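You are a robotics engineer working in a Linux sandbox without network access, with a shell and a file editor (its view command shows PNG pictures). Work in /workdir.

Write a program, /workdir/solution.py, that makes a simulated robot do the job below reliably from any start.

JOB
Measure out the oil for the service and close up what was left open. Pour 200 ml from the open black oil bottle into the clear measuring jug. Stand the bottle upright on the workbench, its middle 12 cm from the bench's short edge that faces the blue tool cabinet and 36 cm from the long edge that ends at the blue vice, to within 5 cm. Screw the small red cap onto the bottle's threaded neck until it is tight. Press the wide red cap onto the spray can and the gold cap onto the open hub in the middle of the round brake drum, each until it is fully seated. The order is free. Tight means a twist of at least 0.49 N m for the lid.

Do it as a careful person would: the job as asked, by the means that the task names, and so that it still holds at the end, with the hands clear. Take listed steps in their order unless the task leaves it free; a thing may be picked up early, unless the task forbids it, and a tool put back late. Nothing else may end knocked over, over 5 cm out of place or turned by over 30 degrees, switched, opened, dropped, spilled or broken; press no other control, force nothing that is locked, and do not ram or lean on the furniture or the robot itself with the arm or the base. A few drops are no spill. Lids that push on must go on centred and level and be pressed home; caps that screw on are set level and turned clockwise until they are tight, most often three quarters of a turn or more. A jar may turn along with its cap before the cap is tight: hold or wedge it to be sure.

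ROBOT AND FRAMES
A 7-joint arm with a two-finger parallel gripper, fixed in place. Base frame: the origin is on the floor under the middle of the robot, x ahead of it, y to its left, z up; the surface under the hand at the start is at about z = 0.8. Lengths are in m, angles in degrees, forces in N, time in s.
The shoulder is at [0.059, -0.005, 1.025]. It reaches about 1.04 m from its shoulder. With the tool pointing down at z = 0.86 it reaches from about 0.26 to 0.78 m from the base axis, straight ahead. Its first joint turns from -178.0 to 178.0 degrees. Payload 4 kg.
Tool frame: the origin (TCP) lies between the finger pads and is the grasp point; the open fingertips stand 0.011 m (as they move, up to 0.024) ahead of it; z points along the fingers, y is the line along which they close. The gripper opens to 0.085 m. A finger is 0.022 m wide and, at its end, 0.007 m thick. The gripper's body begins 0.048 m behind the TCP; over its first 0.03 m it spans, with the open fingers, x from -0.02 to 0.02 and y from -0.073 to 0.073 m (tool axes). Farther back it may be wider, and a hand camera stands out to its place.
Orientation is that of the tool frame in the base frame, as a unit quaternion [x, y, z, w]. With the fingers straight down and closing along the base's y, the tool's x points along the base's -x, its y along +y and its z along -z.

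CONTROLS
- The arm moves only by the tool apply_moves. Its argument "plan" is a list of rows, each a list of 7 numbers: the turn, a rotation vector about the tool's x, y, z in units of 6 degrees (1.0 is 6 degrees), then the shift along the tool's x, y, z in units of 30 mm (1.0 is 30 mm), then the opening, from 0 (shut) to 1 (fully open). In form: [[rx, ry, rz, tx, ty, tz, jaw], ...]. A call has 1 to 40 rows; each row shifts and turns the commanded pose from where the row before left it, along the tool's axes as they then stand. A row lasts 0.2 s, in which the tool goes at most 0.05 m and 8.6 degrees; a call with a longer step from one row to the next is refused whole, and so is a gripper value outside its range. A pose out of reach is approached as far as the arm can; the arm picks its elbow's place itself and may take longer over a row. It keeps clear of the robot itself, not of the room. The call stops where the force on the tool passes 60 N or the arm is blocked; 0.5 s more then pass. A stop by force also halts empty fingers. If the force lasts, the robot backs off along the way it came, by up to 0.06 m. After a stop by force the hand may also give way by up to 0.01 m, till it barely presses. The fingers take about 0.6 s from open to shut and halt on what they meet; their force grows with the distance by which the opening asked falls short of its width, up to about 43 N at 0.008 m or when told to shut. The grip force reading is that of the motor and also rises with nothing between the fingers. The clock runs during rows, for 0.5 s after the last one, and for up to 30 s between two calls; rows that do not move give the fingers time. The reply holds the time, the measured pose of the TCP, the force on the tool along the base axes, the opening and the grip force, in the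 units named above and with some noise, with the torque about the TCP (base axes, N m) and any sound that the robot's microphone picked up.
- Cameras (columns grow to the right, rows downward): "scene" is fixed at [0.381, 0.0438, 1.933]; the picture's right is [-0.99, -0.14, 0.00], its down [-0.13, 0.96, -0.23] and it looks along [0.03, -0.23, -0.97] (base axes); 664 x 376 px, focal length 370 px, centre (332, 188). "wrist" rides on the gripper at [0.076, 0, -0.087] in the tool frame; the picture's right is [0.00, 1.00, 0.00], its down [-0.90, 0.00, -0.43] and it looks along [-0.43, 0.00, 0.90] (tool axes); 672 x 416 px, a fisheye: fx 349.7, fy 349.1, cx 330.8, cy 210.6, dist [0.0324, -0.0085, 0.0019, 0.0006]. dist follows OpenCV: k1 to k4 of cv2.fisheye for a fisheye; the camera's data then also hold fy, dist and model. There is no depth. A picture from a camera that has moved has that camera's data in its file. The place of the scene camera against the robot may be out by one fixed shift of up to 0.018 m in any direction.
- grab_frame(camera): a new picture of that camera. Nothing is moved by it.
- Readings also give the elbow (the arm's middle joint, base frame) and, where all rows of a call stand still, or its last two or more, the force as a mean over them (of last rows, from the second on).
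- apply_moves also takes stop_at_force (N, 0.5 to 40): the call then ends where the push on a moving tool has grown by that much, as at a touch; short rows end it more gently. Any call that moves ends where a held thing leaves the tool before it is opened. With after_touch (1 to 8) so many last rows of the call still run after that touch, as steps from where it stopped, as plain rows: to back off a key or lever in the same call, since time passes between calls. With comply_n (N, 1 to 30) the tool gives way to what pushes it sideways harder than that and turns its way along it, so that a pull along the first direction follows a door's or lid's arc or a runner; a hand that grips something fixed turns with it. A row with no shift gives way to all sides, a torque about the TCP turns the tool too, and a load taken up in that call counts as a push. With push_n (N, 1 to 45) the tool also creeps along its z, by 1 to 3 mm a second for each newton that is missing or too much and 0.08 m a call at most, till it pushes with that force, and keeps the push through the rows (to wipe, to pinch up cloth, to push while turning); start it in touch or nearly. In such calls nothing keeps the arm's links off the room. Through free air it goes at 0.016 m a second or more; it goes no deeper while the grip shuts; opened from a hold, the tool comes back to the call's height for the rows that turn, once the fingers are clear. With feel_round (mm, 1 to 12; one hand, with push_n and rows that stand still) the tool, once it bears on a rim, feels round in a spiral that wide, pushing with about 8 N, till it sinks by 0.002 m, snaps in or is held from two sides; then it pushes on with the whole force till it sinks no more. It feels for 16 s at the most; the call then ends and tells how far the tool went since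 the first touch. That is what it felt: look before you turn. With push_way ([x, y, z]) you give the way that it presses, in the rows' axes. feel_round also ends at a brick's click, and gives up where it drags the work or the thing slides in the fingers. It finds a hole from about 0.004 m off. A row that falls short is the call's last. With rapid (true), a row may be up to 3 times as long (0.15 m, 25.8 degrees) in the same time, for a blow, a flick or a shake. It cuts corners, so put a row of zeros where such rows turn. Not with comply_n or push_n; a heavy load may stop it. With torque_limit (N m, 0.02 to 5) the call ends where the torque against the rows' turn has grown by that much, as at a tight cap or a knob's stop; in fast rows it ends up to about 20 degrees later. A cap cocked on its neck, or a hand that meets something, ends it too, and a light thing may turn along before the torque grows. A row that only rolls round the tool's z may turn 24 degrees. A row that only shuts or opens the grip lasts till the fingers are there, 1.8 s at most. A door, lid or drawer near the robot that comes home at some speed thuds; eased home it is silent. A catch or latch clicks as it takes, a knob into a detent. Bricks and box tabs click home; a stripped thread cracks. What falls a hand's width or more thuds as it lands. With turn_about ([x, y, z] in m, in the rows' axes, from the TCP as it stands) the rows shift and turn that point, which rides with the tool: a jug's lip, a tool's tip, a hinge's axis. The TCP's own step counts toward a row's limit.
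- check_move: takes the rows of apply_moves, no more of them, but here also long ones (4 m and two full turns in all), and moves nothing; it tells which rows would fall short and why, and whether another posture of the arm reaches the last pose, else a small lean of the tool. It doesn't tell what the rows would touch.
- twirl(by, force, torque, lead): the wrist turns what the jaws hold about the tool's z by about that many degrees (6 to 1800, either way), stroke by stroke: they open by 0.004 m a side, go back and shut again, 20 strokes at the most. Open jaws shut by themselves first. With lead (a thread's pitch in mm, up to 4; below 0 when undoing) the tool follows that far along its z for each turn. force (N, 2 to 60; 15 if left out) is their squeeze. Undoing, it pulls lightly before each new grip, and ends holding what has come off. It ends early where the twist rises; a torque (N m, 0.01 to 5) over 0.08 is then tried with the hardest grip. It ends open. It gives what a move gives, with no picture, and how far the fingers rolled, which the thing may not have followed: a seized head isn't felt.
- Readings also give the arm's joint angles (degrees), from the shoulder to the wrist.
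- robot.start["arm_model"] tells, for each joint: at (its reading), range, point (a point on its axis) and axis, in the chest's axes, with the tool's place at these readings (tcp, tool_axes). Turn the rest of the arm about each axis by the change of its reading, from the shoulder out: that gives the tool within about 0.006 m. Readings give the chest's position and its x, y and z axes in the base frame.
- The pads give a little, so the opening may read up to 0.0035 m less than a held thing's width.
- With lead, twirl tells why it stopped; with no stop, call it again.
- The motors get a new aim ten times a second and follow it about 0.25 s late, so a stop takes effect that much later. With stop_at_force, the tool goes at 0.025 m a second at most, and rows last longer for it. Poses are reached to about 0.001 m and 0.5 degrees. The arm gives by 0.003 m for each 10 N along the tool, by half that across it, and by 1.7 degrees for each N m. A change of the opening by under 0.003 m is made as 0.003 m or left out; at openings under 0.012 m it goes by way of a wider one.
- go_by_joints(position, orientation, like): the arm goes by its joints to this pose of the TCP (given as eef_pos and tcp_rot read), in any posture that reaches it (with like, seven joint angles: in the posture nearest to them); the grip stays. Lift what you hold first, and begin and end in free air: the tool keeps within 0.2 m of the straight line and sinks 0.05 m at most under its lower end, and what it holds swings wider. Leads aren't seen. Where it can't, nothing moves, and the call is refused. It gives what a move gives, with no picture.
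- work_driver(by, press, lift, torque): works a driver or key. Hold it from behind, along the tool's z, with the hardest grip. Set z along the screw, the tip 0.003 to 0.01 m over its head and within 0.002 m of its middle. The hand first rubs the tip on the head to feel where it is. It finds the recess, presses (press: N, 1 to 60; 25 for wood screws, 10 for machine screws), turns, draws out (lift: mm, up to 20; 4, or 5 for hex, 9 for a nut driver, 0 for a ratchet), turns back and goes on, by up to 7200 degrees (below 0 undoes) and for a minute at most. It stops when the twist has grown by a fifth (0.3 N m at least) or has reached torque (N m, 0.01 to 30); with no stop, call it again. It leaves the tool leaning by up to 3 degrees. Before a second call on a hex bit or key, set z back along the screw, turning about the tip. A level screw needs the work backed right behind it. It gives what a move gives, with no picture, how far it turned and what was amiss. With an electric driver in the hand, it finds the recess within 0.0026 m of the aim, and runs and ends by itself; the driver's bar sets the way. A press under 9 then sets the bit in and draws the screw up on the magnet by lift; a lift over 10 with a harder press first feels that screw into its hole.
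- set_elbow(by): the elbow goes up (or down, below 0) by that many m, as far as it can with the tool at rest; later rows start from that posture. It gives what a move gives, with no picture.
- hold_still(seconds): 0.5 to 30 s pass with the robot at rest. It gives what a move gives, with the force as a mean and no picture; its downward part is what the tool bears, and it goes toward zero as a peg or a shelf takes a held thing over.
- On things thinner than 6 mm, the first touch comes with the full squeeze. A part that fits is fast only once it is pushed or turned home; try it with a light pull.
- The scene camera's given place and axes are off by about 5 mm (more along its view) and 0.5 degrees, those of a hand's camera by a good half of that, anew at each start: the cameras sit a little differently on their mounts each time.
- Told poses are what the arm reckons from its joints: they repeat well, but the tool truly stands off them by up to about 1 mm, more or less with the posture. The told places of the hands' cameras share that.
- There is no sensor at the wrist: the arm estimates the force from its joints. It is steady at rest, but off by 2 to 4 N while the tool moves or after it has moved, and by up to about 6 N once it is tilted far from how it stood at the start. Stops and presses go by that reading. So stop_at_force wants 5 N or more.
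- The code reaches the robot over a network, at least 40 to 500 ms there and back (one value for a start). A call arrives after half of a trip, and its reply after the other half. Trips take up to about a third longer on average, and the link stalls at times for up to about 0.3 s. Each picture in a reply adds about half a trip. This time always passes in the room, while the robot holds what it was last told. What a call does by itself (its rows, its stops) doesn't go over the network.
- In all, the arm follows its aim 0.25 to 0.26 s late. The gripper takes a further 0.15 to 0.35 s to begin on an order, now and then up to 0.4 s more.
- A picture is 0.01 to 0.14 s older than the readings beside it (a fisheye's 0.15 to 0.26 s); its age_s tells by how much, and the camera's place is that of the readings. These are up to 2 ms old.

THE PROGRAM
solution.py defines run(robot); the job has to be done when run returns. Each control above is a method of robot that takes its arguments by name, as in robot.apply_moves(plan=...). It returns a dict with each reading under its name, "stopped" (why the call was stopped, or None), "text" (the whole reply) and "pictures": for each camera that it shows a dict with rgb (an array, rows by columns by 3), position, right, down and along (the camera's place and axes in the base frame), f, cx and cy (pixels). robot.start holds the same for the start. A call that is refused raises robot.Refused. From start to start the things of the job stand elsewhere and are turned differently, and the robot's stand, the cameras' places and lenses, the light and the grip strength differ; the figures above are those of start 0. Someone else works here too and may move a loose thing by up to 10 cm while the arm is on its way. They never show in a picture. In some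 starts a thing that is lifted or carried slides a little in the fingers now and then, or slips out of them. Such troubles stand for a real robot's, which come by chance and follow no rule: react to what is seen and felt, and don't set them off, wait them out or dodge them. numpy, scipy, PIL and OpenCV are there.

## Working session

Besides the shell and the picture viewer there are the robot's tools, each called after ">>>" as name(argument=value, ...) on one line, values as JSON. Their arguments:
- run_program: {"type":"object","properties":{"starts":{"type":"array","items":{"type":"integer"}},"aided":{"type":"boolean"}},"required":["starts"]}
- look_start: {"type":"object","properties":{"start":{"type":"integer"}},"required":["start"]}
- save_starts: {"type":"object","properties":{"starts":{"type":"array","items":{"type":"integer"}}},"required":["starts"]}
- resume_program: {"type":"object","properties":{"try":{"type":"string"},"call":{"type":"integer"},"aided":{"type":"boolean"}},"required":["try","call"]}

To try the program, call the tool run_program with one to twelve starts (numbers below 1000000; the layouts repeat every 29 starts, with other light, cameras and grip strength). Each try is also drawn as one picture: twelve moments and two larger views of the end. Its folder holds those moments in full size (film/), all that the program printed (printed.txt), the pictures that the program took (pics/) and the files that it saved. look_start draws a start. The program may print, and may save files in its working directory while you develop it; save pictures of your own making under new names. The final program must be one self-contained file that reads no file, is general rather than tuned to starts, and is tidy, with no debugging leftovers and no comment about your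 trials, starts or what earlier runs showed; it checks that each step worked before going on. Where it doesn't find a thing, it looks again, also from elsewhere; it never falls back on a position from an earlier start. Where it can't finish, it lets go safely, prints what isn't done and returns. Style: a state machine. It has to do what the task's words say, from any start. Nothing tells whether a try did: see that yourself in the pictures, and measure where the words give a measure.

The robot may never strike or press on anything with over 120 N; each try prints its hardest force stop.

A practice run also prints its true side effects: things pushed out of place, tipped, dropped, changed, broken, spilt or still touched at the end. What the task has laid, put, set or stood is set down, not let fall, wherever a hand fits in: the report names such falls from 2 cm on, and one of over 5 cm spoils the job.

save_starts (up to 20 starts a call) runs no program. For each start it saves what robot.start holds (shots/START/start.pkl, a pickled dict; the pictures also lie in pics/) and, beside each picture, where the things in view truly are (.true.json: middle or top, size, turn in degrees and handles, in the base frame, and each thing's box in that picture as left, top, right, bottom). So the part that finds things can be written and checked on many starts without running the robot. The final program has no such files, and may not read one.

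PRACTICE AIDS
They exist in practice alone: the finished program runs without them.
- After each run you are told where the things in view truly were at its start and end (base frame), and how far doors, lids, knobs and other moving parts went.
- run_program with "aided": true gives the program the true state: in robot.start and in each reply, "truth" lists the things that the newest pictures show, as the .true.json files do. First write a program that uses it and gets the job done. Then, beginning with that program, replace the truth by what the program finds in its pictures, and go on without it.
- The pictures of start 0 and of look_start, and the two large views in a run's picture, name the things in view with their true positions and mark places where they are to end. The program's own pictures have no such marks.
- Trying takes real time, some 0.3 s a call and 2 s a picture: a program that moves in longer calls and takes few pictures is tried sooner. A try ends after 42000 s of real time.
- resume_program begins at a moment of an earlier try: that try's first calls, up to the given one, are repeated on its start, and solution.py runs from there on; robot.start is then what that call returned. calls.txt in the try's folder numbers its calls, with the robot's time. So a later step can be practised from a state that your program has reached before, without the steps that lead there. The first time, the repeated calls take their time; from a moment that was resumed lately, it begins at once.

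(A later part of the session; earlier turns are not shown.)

View /workdir/dev/v.png

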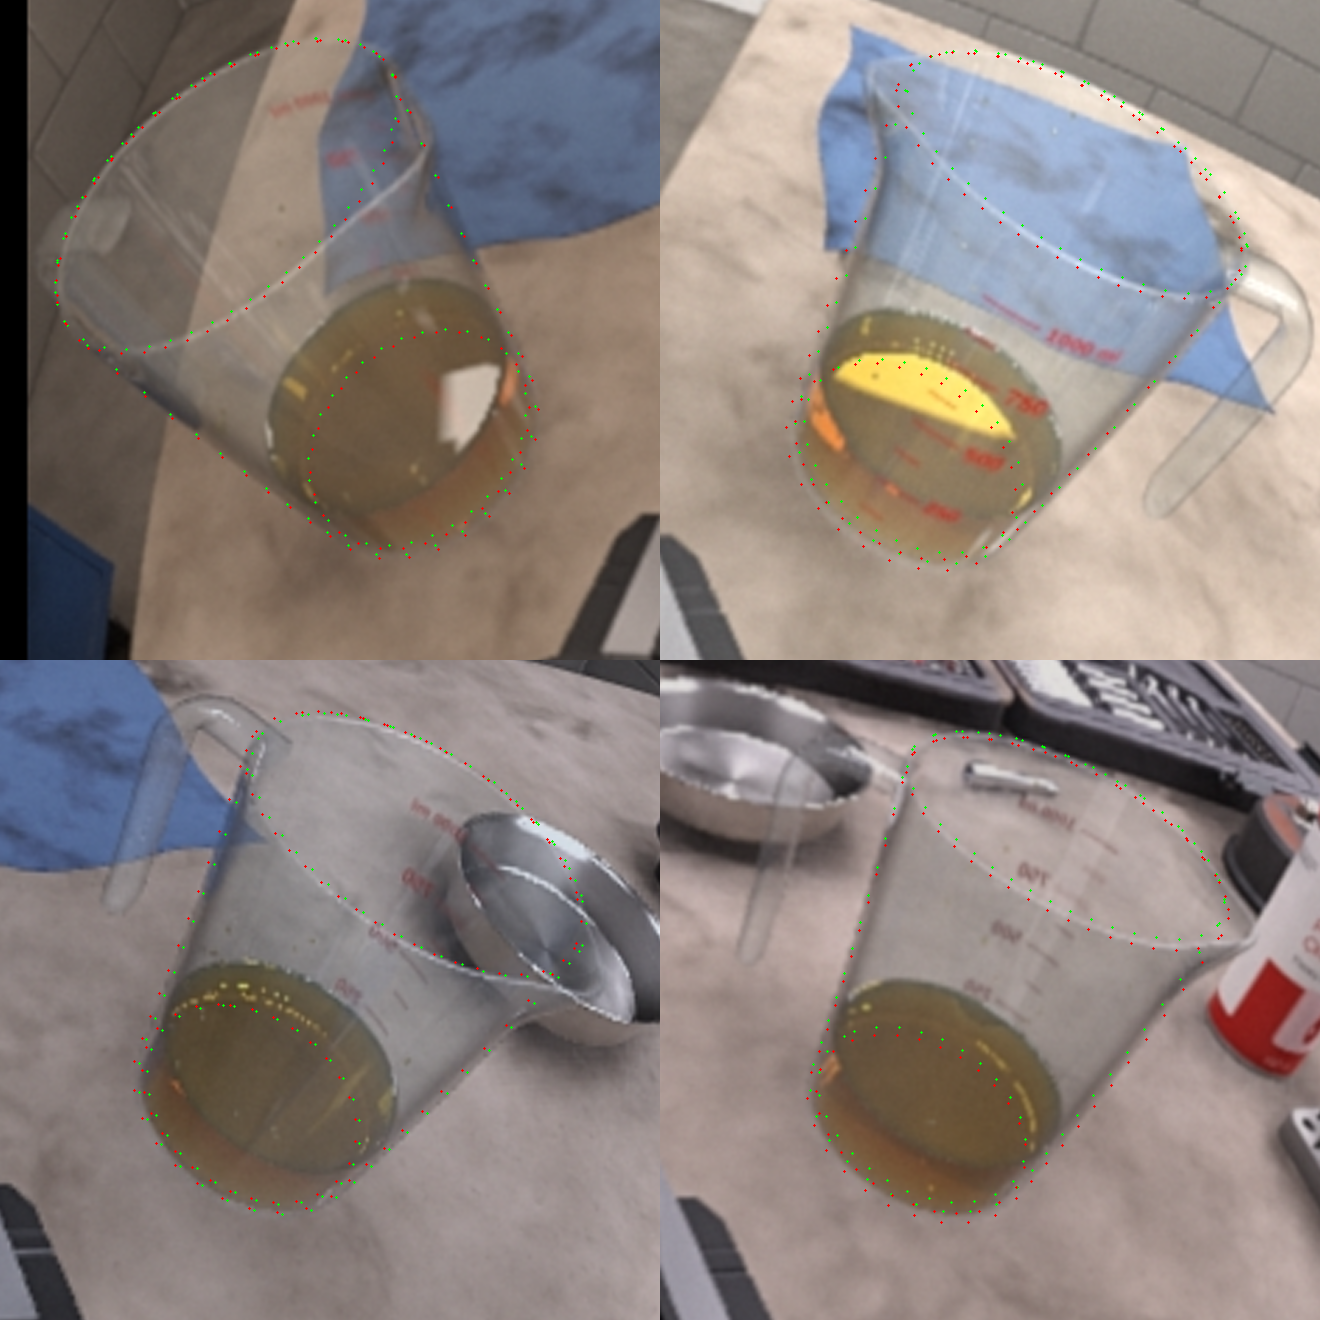

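```bash
cd /workdir; wc -l dev/p*.py; cat dev/p1_geometry.py dev/p2_motion.py
```

```text
  107 dev/p1_geometry.py
  352 dev/p2_motion.py
  193 dev/p3_view.py
  274 dev/p4_find.py
  248 dev/p5_eye.py
  703 dev/p6_job.py
    7 dev/pk.py
   49 dev/plan29.py
 1933 total
"""Service job at the workbench: measure out 200 ml of oil, stand the bottle at its place, fit three caps.

The job is a state machine (class Job). Below it lie a motion layer (Kinematics, Room, Arm) and a vision layer
(View, Eye and the find_* / fit_* functions). Lengths are in m, angles in degrees, joint angles in radians.
"""
from collections import Counter, namedtuple

import cv2
import numpy as np
from scipy import ndimage, optimize
from scipy.spatial.transform import Rotation

UP = np.array([0.0, 0.0, 1.0])
LEVEL = np.eye(3)
BENCH_Z = 0.8


class Trouble(Exception):
    """A step did not work out; the state machine decides how to go on."""


# ---------------------------------------------------------------------------------------------------- geometry

def unit(v):
    v = np.asarray(v, float)
    return v / np.linalg.norm(v, axis=-1, keepdims=True)


def turn(axis, degrees):
    return Rotation.from_rotvec(unit(axis) * np.radians(degrees)).as_matrix()


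def heading(azimuth):
    return np.array([np.cos(np.radians(azimuth)), np.sin(np.radians(azimuth)), 0.0])


def azimuth_of(v):
    return float(np.degrees(np.arctan2(v[1], v[0])))


def at(xy, height):
    """The point that lies this high over the bench."""
    return np.array([xy[0], xy[1], BENCH_Z + height])


def leaning(azimuth, lean):
    """Tool axes with the fingers leaning from straight down toward the azimuth, the camera on that side."""
    return turn(UP, azimuth) @ turn([0, 1, 0], -lean) @ np.diag([1.0, -1.0, -1.0])


def facing(rot):
    """The azimuth that leaning() takes for these tool axes."""
    return azimuth_of(rot[:, 1]) + 90


def wrapped(degrees, period=360):
    return (degrees + period / 2) % period - period / 2


def angle_between(a, b):
    return float(np.degrees(Rotation.from_matrix(a.T @ b).magnitude()))


def chain(outer, inner):
    """A pose (place, axes) that is given in the frame of another pose."""
    return outer[0] + outer[1] @ inner[0], outer[1] @ inner[1]


def undo(pose):
    return -pose[1].T @ pose[0], pose[1].T


def raised(pose, by):
    return pose[0] + by * UP, pose[1]


def backed(pose, by):
    return pose[0] - by * pose[1][:, 2], pose[1]


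def rolled(pose, by):
    return pose[0], pose[1] @ turn(UP, by)


def slant(pose):
    """The angle between a pose's z axis and that of its frame."""
    return float(np.degrees(np.arccos(np.clip(pose[1][2, 2], -1, 1))))


def apart(a, b):
    """The level distance of two places."""
    return float(np.linalg.norm(np.asarray(a)[:2] - np.asarray(b)[:2]))


def line(start, end, step=0.03, swing=6.0, count=None):
    """Evenly spaced poses from one pose (left out) to another."""
    (p0, r0), (p1, r1) = start, end
    spin = Rotation.from_matrix(r0.T @ r1).as_rotvec()
    n = count or max(1, int(np.ceil(max(np.linalg.norm(p1 - p0) / step, np.degrees(np.linalg.norm(spin)) / swing))))
    return [(p0 + (p1 - p0) * k / n, r0 @ Rotation.from_rotvec(spin * k / n).as_matrix()) for k in range(1, n + 1)]


def circle(radius, count=72):
    a = np.linspace(0, 2 * np.pi, count, endpoint=False)
    return radius * np.stack([np.cos(a), np.sin(a), 0 * a], 1)


# ------------------------------------------------------------------------------------------------------ motion

def mirrored(balls):
    return [(x, s * y, z, r) for x, y, z, r in balls for s in ((1, -1) if y else (1,))]


# The hand as balls (x, y, z, radius) in the tool frame.
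FINGER_BALLS = np.array(mirrored([(0, 0.046, 0.002, 0.011), (0, 0.048, -0.018, 0.013)]))
HAND_BALLS = np.array(mirrored([
    (0, 0.055, -0.045, 0.02), (0, 0.055, -0.075, 0.02), (0, 0.05, -0.1, 0.018), (0, 0.02, -0.078, 0.028),
    (0, 0, -0.115, 0.04), (0, 0, -0.15, 0.04), (0, 0, -0.19, 0.04), (0, 0, -0.23, 0.042), (0, 0, -0.27, 0.047),
    (0.083, 0, -0.104, 0.022), (0.062, 0.03, -0.156, 0.025), (0.062, 0, -0.156, 0.025),
    (-0.038, 0, -0.105, 0.022), (-0.038, 0, -0.125, 0.022)]))
NO_BALLS = np.zeros((0, 4))
# The post on the robot's stand, and the head that it carries.
POST_XY, POST_RADIUS = np.array([-0.04, 0.17]), 0.025
HEAD_AT, HEAD_RADIUS = np.array([-0.04, 0.17, 1.5]), 0.075


def placed(balls, tcp, tool):
    """The centres of the tool frame's balls at each of a batch of poses."""
    return tcp[:, None] + balls[:, :3] @ tool.transpose(0, 2, 1)


def post_gap(centres, radii):
    """Least distance of the balls from the post, its head, and the unseen room behind the robot."""
    post = np.linalg.norm(centres[..., :2] - POST_XY, axis=-1) - POST_RADIUS
    head = np.linalg.norm(centres - HEAD_AT, axis=-1) - HEAD_RADIUS
    return np.minimum(np.minimum(post, head) - radii, centres[..., 0] + 0.25).min(-1, initial=1)


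class Kinematics:
    """Forward and inverse kinematics for whole batches of postures."""

    def __init__(self, start):
        model = start["arm_model"]
        axes, origin = np.array(start["chest axes"]).T, np.array(start["chest position"])
        self.rest = np.radians(model["at"])
        self.low, self.high = np.radians(model["range"]).T
        self.points = np.array(model["point"]) @ axes.T + origin
        self.axes = unit(np.array(model["axis"]) @ axes.T)
        self.tcp = axes @ np.array(model["tcp"]) + origin
        self.tool = Rotation.from_matrix(axes @ np.array(model["tool_axes"]).T).as_matrix()
        self.cross = np.array([np.cross(np.eye(3), a) for a in self.axes])

    def forward(self, q):
        """TCP, tool axes, joint points and joint axes of each posture."""
        change = np.atleast_2d(q) - self.rest
        rot, shift = np.tile(np.eye(3), (len(change), 1, 1)), np.zeros((len(change), 3))
        points, axes = np.empty((2, len(change), 7, 3))
        for i, k in enumerate(self.cross):
            points[:, i], axes[:, i] = rot @ self.points[i] + shift, rot @ self.axes[i]
            a = change[:, i, None, None]
            rot = rot @ (np.eye(3) + np.sin(a) * k + (1 - np.cos(a)) * (k @ k))
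            shift = points[:, i] - rot @ self.points[i]
        return rot @ self.tcp + shift, rot @ self.tool, points, axes

    def inverse(self, p, rot, q, rounds=40):
        """Postures that reach the poses with the elbow swung as in the seeds q, and whether each one does."""
        q = np.array(np.atleast_2d(q), float)
        swing = q[:, 2].copy()
        for k in range(rounds + 1):
            tcp, tool, points, axes = self.forward(q)
            spin = Rotation.from_matrix(rot @ tool.transpose(0, 2, 1)).as_rotvec()
            error = np.concatenate([p - tcp, 0.3 * spin], 1)
            if k == rounds:
                return q, np.linalg.norm(error, axis=1) < 0.001
            jac = np.concatenate([np.cross(axes, tcp[:, None] - points), 0.3 * axes], 2).transpose(0, 2, 1)
            damping = (1e-4 + 0.05 * (error ** 2).sum(1))[:, None, None] * np.eye(6)
            inverse = np.linalg.solve(jac @ jac.transpose(0, 2, 1) + damping, jac).transpose(0, 2, 1)
            step = (inverse @ error[..., None])[..., 0]
            if k < rounds - 4:
                ease = np.maximum(0, self.low + 0.3 - q) - np.maximum(0, q - self.high + 0.3)
                ease[:, 2] += 0.3 * (swing - q[:, 2])
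                step += ease - (inverse @ (jac @ ease[..., None]))[..., 0]
            step /= np.maximum(1, np.abs(step).max(1) / 0.4)[:, None]
            q = np.clip(q + step, self.low + 0.04, self.high - 0.04)

    def in_reach(self, p, rot):
        """Whether the wrist's middle lies within the arm's length of the shoulder at these poses."""
        shoulder, elbow, wrist = self.points[[1, 3, 5]]
        length = np.linalg.norm(elbow - shoulder) + np.linalg.norm(wrist - elbow)
        return np.linalg.norm(p + rot @ ((wrist - self.tcp) @ self.tool) - shoulder, axis=-1) < length + 0.01

    def strain(self, q):
        """How awkward postures are: joints near their ends, the elbow swung out or behind the shoulder."""
        near = np.maximum(0, 0.35 - np.minimum(q - self.low, self.high - q))
        return 12 * (near ** 2).sum(-1) + 0.5 * q[..., 2] ** 2 + np.minimum(0, q[..., 1] + 0.3) ** 2

    def seeds(self, p):
        facing = np.arctan2(p[1], p[0] - self.points[0, 0])
        wrists = [(0, 0.9, 0, 0), (0, -0.7, 0, 0), (0, 0.9, 2, 0), (0, 0.9, -2, 0)]
        wrists += [(s * 1.5, b * 1.2, -s * b * 1.2, s * b * 0.6) for s in (1, -1) for b in (1, -1)]
        return np.array([[facing + aside + 0.7 * q3, 0.5, q3, 1.7, q5, q6, q7]
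                         for q5, q6, q7, aside in wrists for q3 in (0, 0.7, -0.7)])


class Room:
    """What the arm has to keep clear of: upright things of known shape, and mapped clutter of known height."""

    def __init__(self):
        self.things = {}
        self.layers = []

    def put(self, name, *posts):
        """Each post is (end, other end, radius, height): a rounded upright slab on the bench."""
        self.things[name] = posts

    def gap(self, centres, radii, skip=()):
        """Least distance of the balls (last axis) from the bench and from what stands on it."""
        xy, z = centres[..., :2], centres[..., 2]
        walls = [(grid.read(distance, xy), height) for grid, distance, height in self.layers]
        for name, posts in self.things.items():
            for a, b, radius, height in posts if name not in skip else ():
                along = np.clip((xy - a) @ (b - a) / max((b - a) @ (b - a), 1e-9), 0, 1)
                walls.append((np.linalg.norm(xy - a - along[..., None] * (b - a), axis=-1) - radius, height))
        least = z - (0 if "bench" in skip else BENCH_Z)
        for aside, height in walls:
            above = z - BENCH_Z - height
            outside = np.hypot(np.maximum(aside, 0), np.maximum(above, 0))
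            least = np.minimum(least, outside + np.minimum(np.maximum(aside, above), 0))
        return (least - radii).min(-1, initial=1)


class Arm:
    """Plans and makes moves, and keeps the newest readings."""

    def __init__(self, robot, room):
        self.robot, self.room = robot, room
        self.kin = Kinematics(robot.start)
        self.reply = robot.start
        self.sounds = ""
        self.jaw = 1.0
        self.load = NO_BALLS
        self.random = np.random.default_rng(0)

    @property
    def p(self):
        return np.array(self.reply["eef_pos"])

    @property
    def rot(self):
        return Rotation.from_quat(self.reply["tcp_rot"]).as_matrix()

    @property
    def pose(self):
        return self.p, self.rot

    @property
    def q(self):
        return np.radians(self.reply["joint angles"])

    @property
    def width(self):
        return self.reply["gripper_width"]

    def grips(self):
        """Whether something is squeezed between the fingers."""
        return self.reply["grasp_force"] > 4 and self.width > 0.012

    # Planning

    def hand_gap(self, tcp, tool, skip, load):
        """Least distance of the hand and its load from the room. Only fingers and load may skip the bench."""
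        parts = (HAND_BALLS, set(skip) - {"bench"}), (FINGER_BALLS, skip), (load, skip)
        return np.min([self.room.gap(placed(balls, tcp, tool), balls[..., 3], free) for balls, free in parts], 0)

    def arm_gap(self, q, skip, load):
        """Least distance of the arm from the room, and of arm, hand and load from the robot itself."""
        tcp, tool, points, _ = self.kin.forward(q)
        share = np.linspace(0, 1, 7)[:, None]
        upper = points[:, 1, None] * (1 - share) + points[:, 3, None] * share
        lower = points[:, 3, None] * (1 - share) + points[:, 5, None] * share
        links = np.concatenate([upper[:, 2:], lower], 1)
        trunk = np.concatenate([upper[:, :5], points[:, 1, None] - np.outer([0.08, 0.16, 0.24], UP)], 1)
        gaps = [self.room.gap(links, 0.06, set(skip) - {"bench"}), post_gap(links, 0.06)]
        for balls in (HAND_BALLS, FINGER_BALLS, load):
            centres = placed(balls, tcp, tool)
            own = np.linalg.norm(centres[:, :, None] - trunk[:, None], axis=-1).min(2) - balls[..., 3] - 0.065
            gaps += [own.min(1, initial=1), post_gap(centres, balls[..., 3])]
        return np.min(gaps, 0)

    def clearance(self, q):
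        return np.minimum(self.hand_gap(*self.kin.forward(q)[:2], (), self.load), self.arm_gap(q, (), self.load))

    def postures(self, places, axes):
        """All postures found for each pose: their joint angles and the index of their pose."""
        seeds = np.array([self.kin.seeds(p) for p in places])
        index = np.repeat(np.arange(len(places)), seeds.shape[1])
        q, reached = self.kin.inverse(places[index], axes[index], seeds.reshape(-1, 7))
        fresh = np.zeros(len(q), bool)
        fresh[np.unique(np.column_stack([index, np.round(q * 2)]), axis=0, return_index=True)[1]] = True
        return q[reached & fresh], index[reached & fresh]

    def options(self, paths, costs=0.0, skip=(), load=None, laden=range(99), here=False, wanted=0.03, least=0.008):
        """Ways to follow equally long paths of poses, best first: (cost, index of the path, first posture).

        The load is in the hand at the poses that laden names. With here, all begin in the arm's present posture.
        """
        places, axes = (np.array([[pose[part] for pose in path] for path in paths]) for part in (0, 1))
        loads = [(self.load if load is None else load) if k in laden else NO_BALLS for k in range(len(paths[0]))]
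        gap = np.min([self.hand_gap(places[:, k], axes[:, k], skip, balls) for k, balls in enumerate(loads)], 0)
        index = np.flatnonzero((gap > least) & self.kin.in_reach(places, axes).all(1))
        q = np.tile(self.q, (len(index), 1))
        if len(index) and not here:
            q, among = self.postures(places[index, 0], axes[index, 0])
            index = index[among]
        first, strain, gap = q, np.zeros(len(q)), gap[index]
        for k, balls in enumerate(loads):
            if not len(q):
                return []
            after, reached = self.kin.inverse(places[index, k], axes[index, k], q, 10)
            gap = np.minimum(gap, self.arm_gap(after, skip, balls))
            strain = np.maximum(strain, self.kin.strain(after))
            good = reached & (gap > least) & (np.abs(after - q).max(1) < 1.0)
            q, index, first, strain, gap = after[good], index[good], first[good], strain[good], gap[good]
        cost = strain + 2 * (np.maximum(0, wanted - gap) / wanted) ** 2 + 0.08 * np.abs(first - self.q).sum(1)
        cost += np.broadcast_to(costs, len(paths))[index]
        return [(cost[i], index[i], first[i]) for i in np.argsort(cost) if cost[i] < np.inf]

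    def price(self, paths, costs=0.0, **limits):
        """The cost of the best way to follow one of these paths."""
        return min((option[0] for option in self.options(paths, costs, **limits)), default=np.inf)

    def route(self, goal, upright=None):
        """Postures to pass on the way to a goal. An upright axis of the tool frame stays near the vertical."""
        start = self.q
        share = np.linspace(0, 1, 25)[:, None, None]
        ends = self.clearance(np.array([start, goal])) - 0.003

        def passable(near, far, gap):
            q = (near * (1 - share) + far * share).reshape(-1, 7)
            tcp, tool = self.kin.forward(q)[:2]
            away = np.linalg.norm(tcp - self.kin.forward(near)[0], axis=1)
            good = self.clearance(q) > np.minimum(0.035, gap + 0.15 * away)
            if upright is not None:
                good &= (tool @ upright)[:, 2] > np.cos(np.radians(28))
            return good.reshape(len(share), -1).all(0)

        half = ((start + goal) / 2)[None]
        if passable(start, half, ends[0])[0] and passable(goal, half, ends[1])[0]:
            return [goal]
        for spread in (0.2, 0.35, 0.5, 0.7, 1.0):
            mix = self.random.uniform(0, 1, (300, 1))
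            vias = start * mix + goal * (1 - mix) + self.random.normal(0, spread, (300, 7)) * [1, 1, 0.3, 1, 1, 1, 1]
            vias = np.clip(vias, self.kin.low + 0.15, self.kin.high - 0.15)
            vias = vias[self.clearance(vias) > 0.04]
            for end, gap in zip((start, goal), ends):
                vias = vias[passable(end, vias, gap)] if len(vias) else vias
            if len(vias):
                length = np.linalg.norm(vias - start, axis=1) + np.linalg.norm(vias - goal, axis=1)
                return [vias[np.argmin(length + self.kin.strain(vias))], goal]
        return None

    def hops(self, start, end):
        """A straight way in joint space, cut into pieces along which the tool goes nearly straight."""
        tcp = self.kin.forward(np.linspace(start, end, 9))[0]
        if np.linalg.norm(tcp - np.linspace(tcp[0], tcp[-1], 9), axis=1).max() < 0.04:
            return [end]
        return self.hops(start, (start + end) / 2) + self.hops((start + end) / 2, end)

    # Moving

    def call(self, control, **arguments):
        """Works one of the robot's controls. Tells whether it ran to its end."""
        self.reply = control(**arguments)
        self.sounds += "".join(text for text in self.reply["text"].splitlines() if text.startswith("heard"))
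        return not self.reply["stopped"]

    def travel(self, goal, upright=None):
        """Goes to a posture by the joints. Tells whether it got there."""
        way = self.route(goal, upright)
        if way is None:
            return False
        for a, b in zip([self.q] + way, way):
            for q in self.hops(a, b):
                tcp, tool = self.kin.forward(q)[:2]
                try:
                    arrived = self.call(self.robot.go_by_joints, position=tcp[0].tolist(), like=np.degrees(q).tolist(),
                                        orientation=Rotation.from_matrix(tool[0]).as_quat().tolist())
                except self.robot.Refused:
                    return False
                if not arrived:
                    raise Trouble("the arm was stopped on its way: " + self.reply["stopped"])
        return True

    def rise(self, by):
        """Lifts the hand straight up, if it can."""
        path = [raised(self.pose, by * share) for share in (0.5, 1)]
        if self.options([path], here=True, least=min(0, self.clearance(self.q[None])[0]) - 0.005):
            self.trace(path, 0.02)

    def reach(self, paths, costs=0.0, upright=None, **limits):
        """Goes to the beginning of the best of several paths and tells which one that is."""
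        options = self.options(paths, costs, **limits)
        for count in (2, 4, 8, 16) if options else ():
            for _, index, q in options[:count]:
                if self.travel(q, upright):
                    return index
            self.rise(0.06)
        raise Trouble("no way found for the arm")

    def follow(self, poses, step, swing, **options):
        """Straight moves through these poses. Tells whether the tool got to the last."""
        poses = [pose for a, b in zip([self.pose] + poses, poses) for pose in line(a, b, step, swing)]
        rows = []
        for (p0, r0), (p1, r1) in zip([self.pose] + poses, poses):
            spin = Rotation.from_matrix(r0.T @ r1).as_rotvec(degrees=True)
            rows.append([*(spin / 6).tolist(), *(r0.T @ (p1 - p0) / 0.03).tolist(), self.jaw])
        for k in range(0, len(rows), 40):
            p, rot = poses[k:k + 40][-1]
            if not self.call(self.robot.apply_moves, plan=rows[k:k + 40], **options):
                return False
            if np.linalg.norm(self.p - p) > 0.025 or angle_between(self.rot, rot) > 6:
                return False
        return True

    def trace(self, poses, step=0.03, swing=6.0):
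        if not self.follow(poses, step, swing):
            raise Trouble("a move fell short: %s" % (self.reply["stopped"] or "out of reach"))

    def withdraw(self, by):
        """Takes the push off the tool, which has given way to it, and lifts it."""
        clear = raised(self.pose, by)
        self.follow([clear], 0.02, 6)
        self.trace([clear], 0.02)

    def touch(self, pose, force):
        """Creeps toward a pose until something is felt. Tells whether something was."""
        return not self.follow([pose], 0.005, 3, stop_at_force=force)

    def press(self, force, rows, **options):
        """Pushes down with a force. The arm gives way inward as it does, and is led that way so as not to shove."""
        way = unit(-UP - 0.25 * heading(azimuth_of(self.p))) if not options else -UP
        self.call(self.robot.apply_moves, plan=[[0, 0, 0, 0, 0, 0, self.jaw]] * rows, push_n=force,
                  push_way=(way @ self.rot).tolist(), **options)

    def roll(self, turns, **options):
        """Turns the tool about its own axis, clockwise from above, by so many degrees a row."""
        if not self.call(self.robot.apply_moves, plan=[[0, 0, by / 6, 0, 0, 0, self.jaw] for by in turns], **options):
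            raise Trouble("a turn was stopped: " + self.reply["stopped"])

    def grip(self, width):
        self.jaw = float(np.clip(width / 0.085, 0, 1))
        self.call(self.robot.apply_moves, plan=[[0, 0, 0, 0, 0, 0, self.jaw]])

    def wait(self, seconds=0.5):
        """Rests, and gives the mean force on the tool."""
        self.call(self.robot.hold_still, seconds=seconds)
        return np.array(self.reply["mean force"])
```

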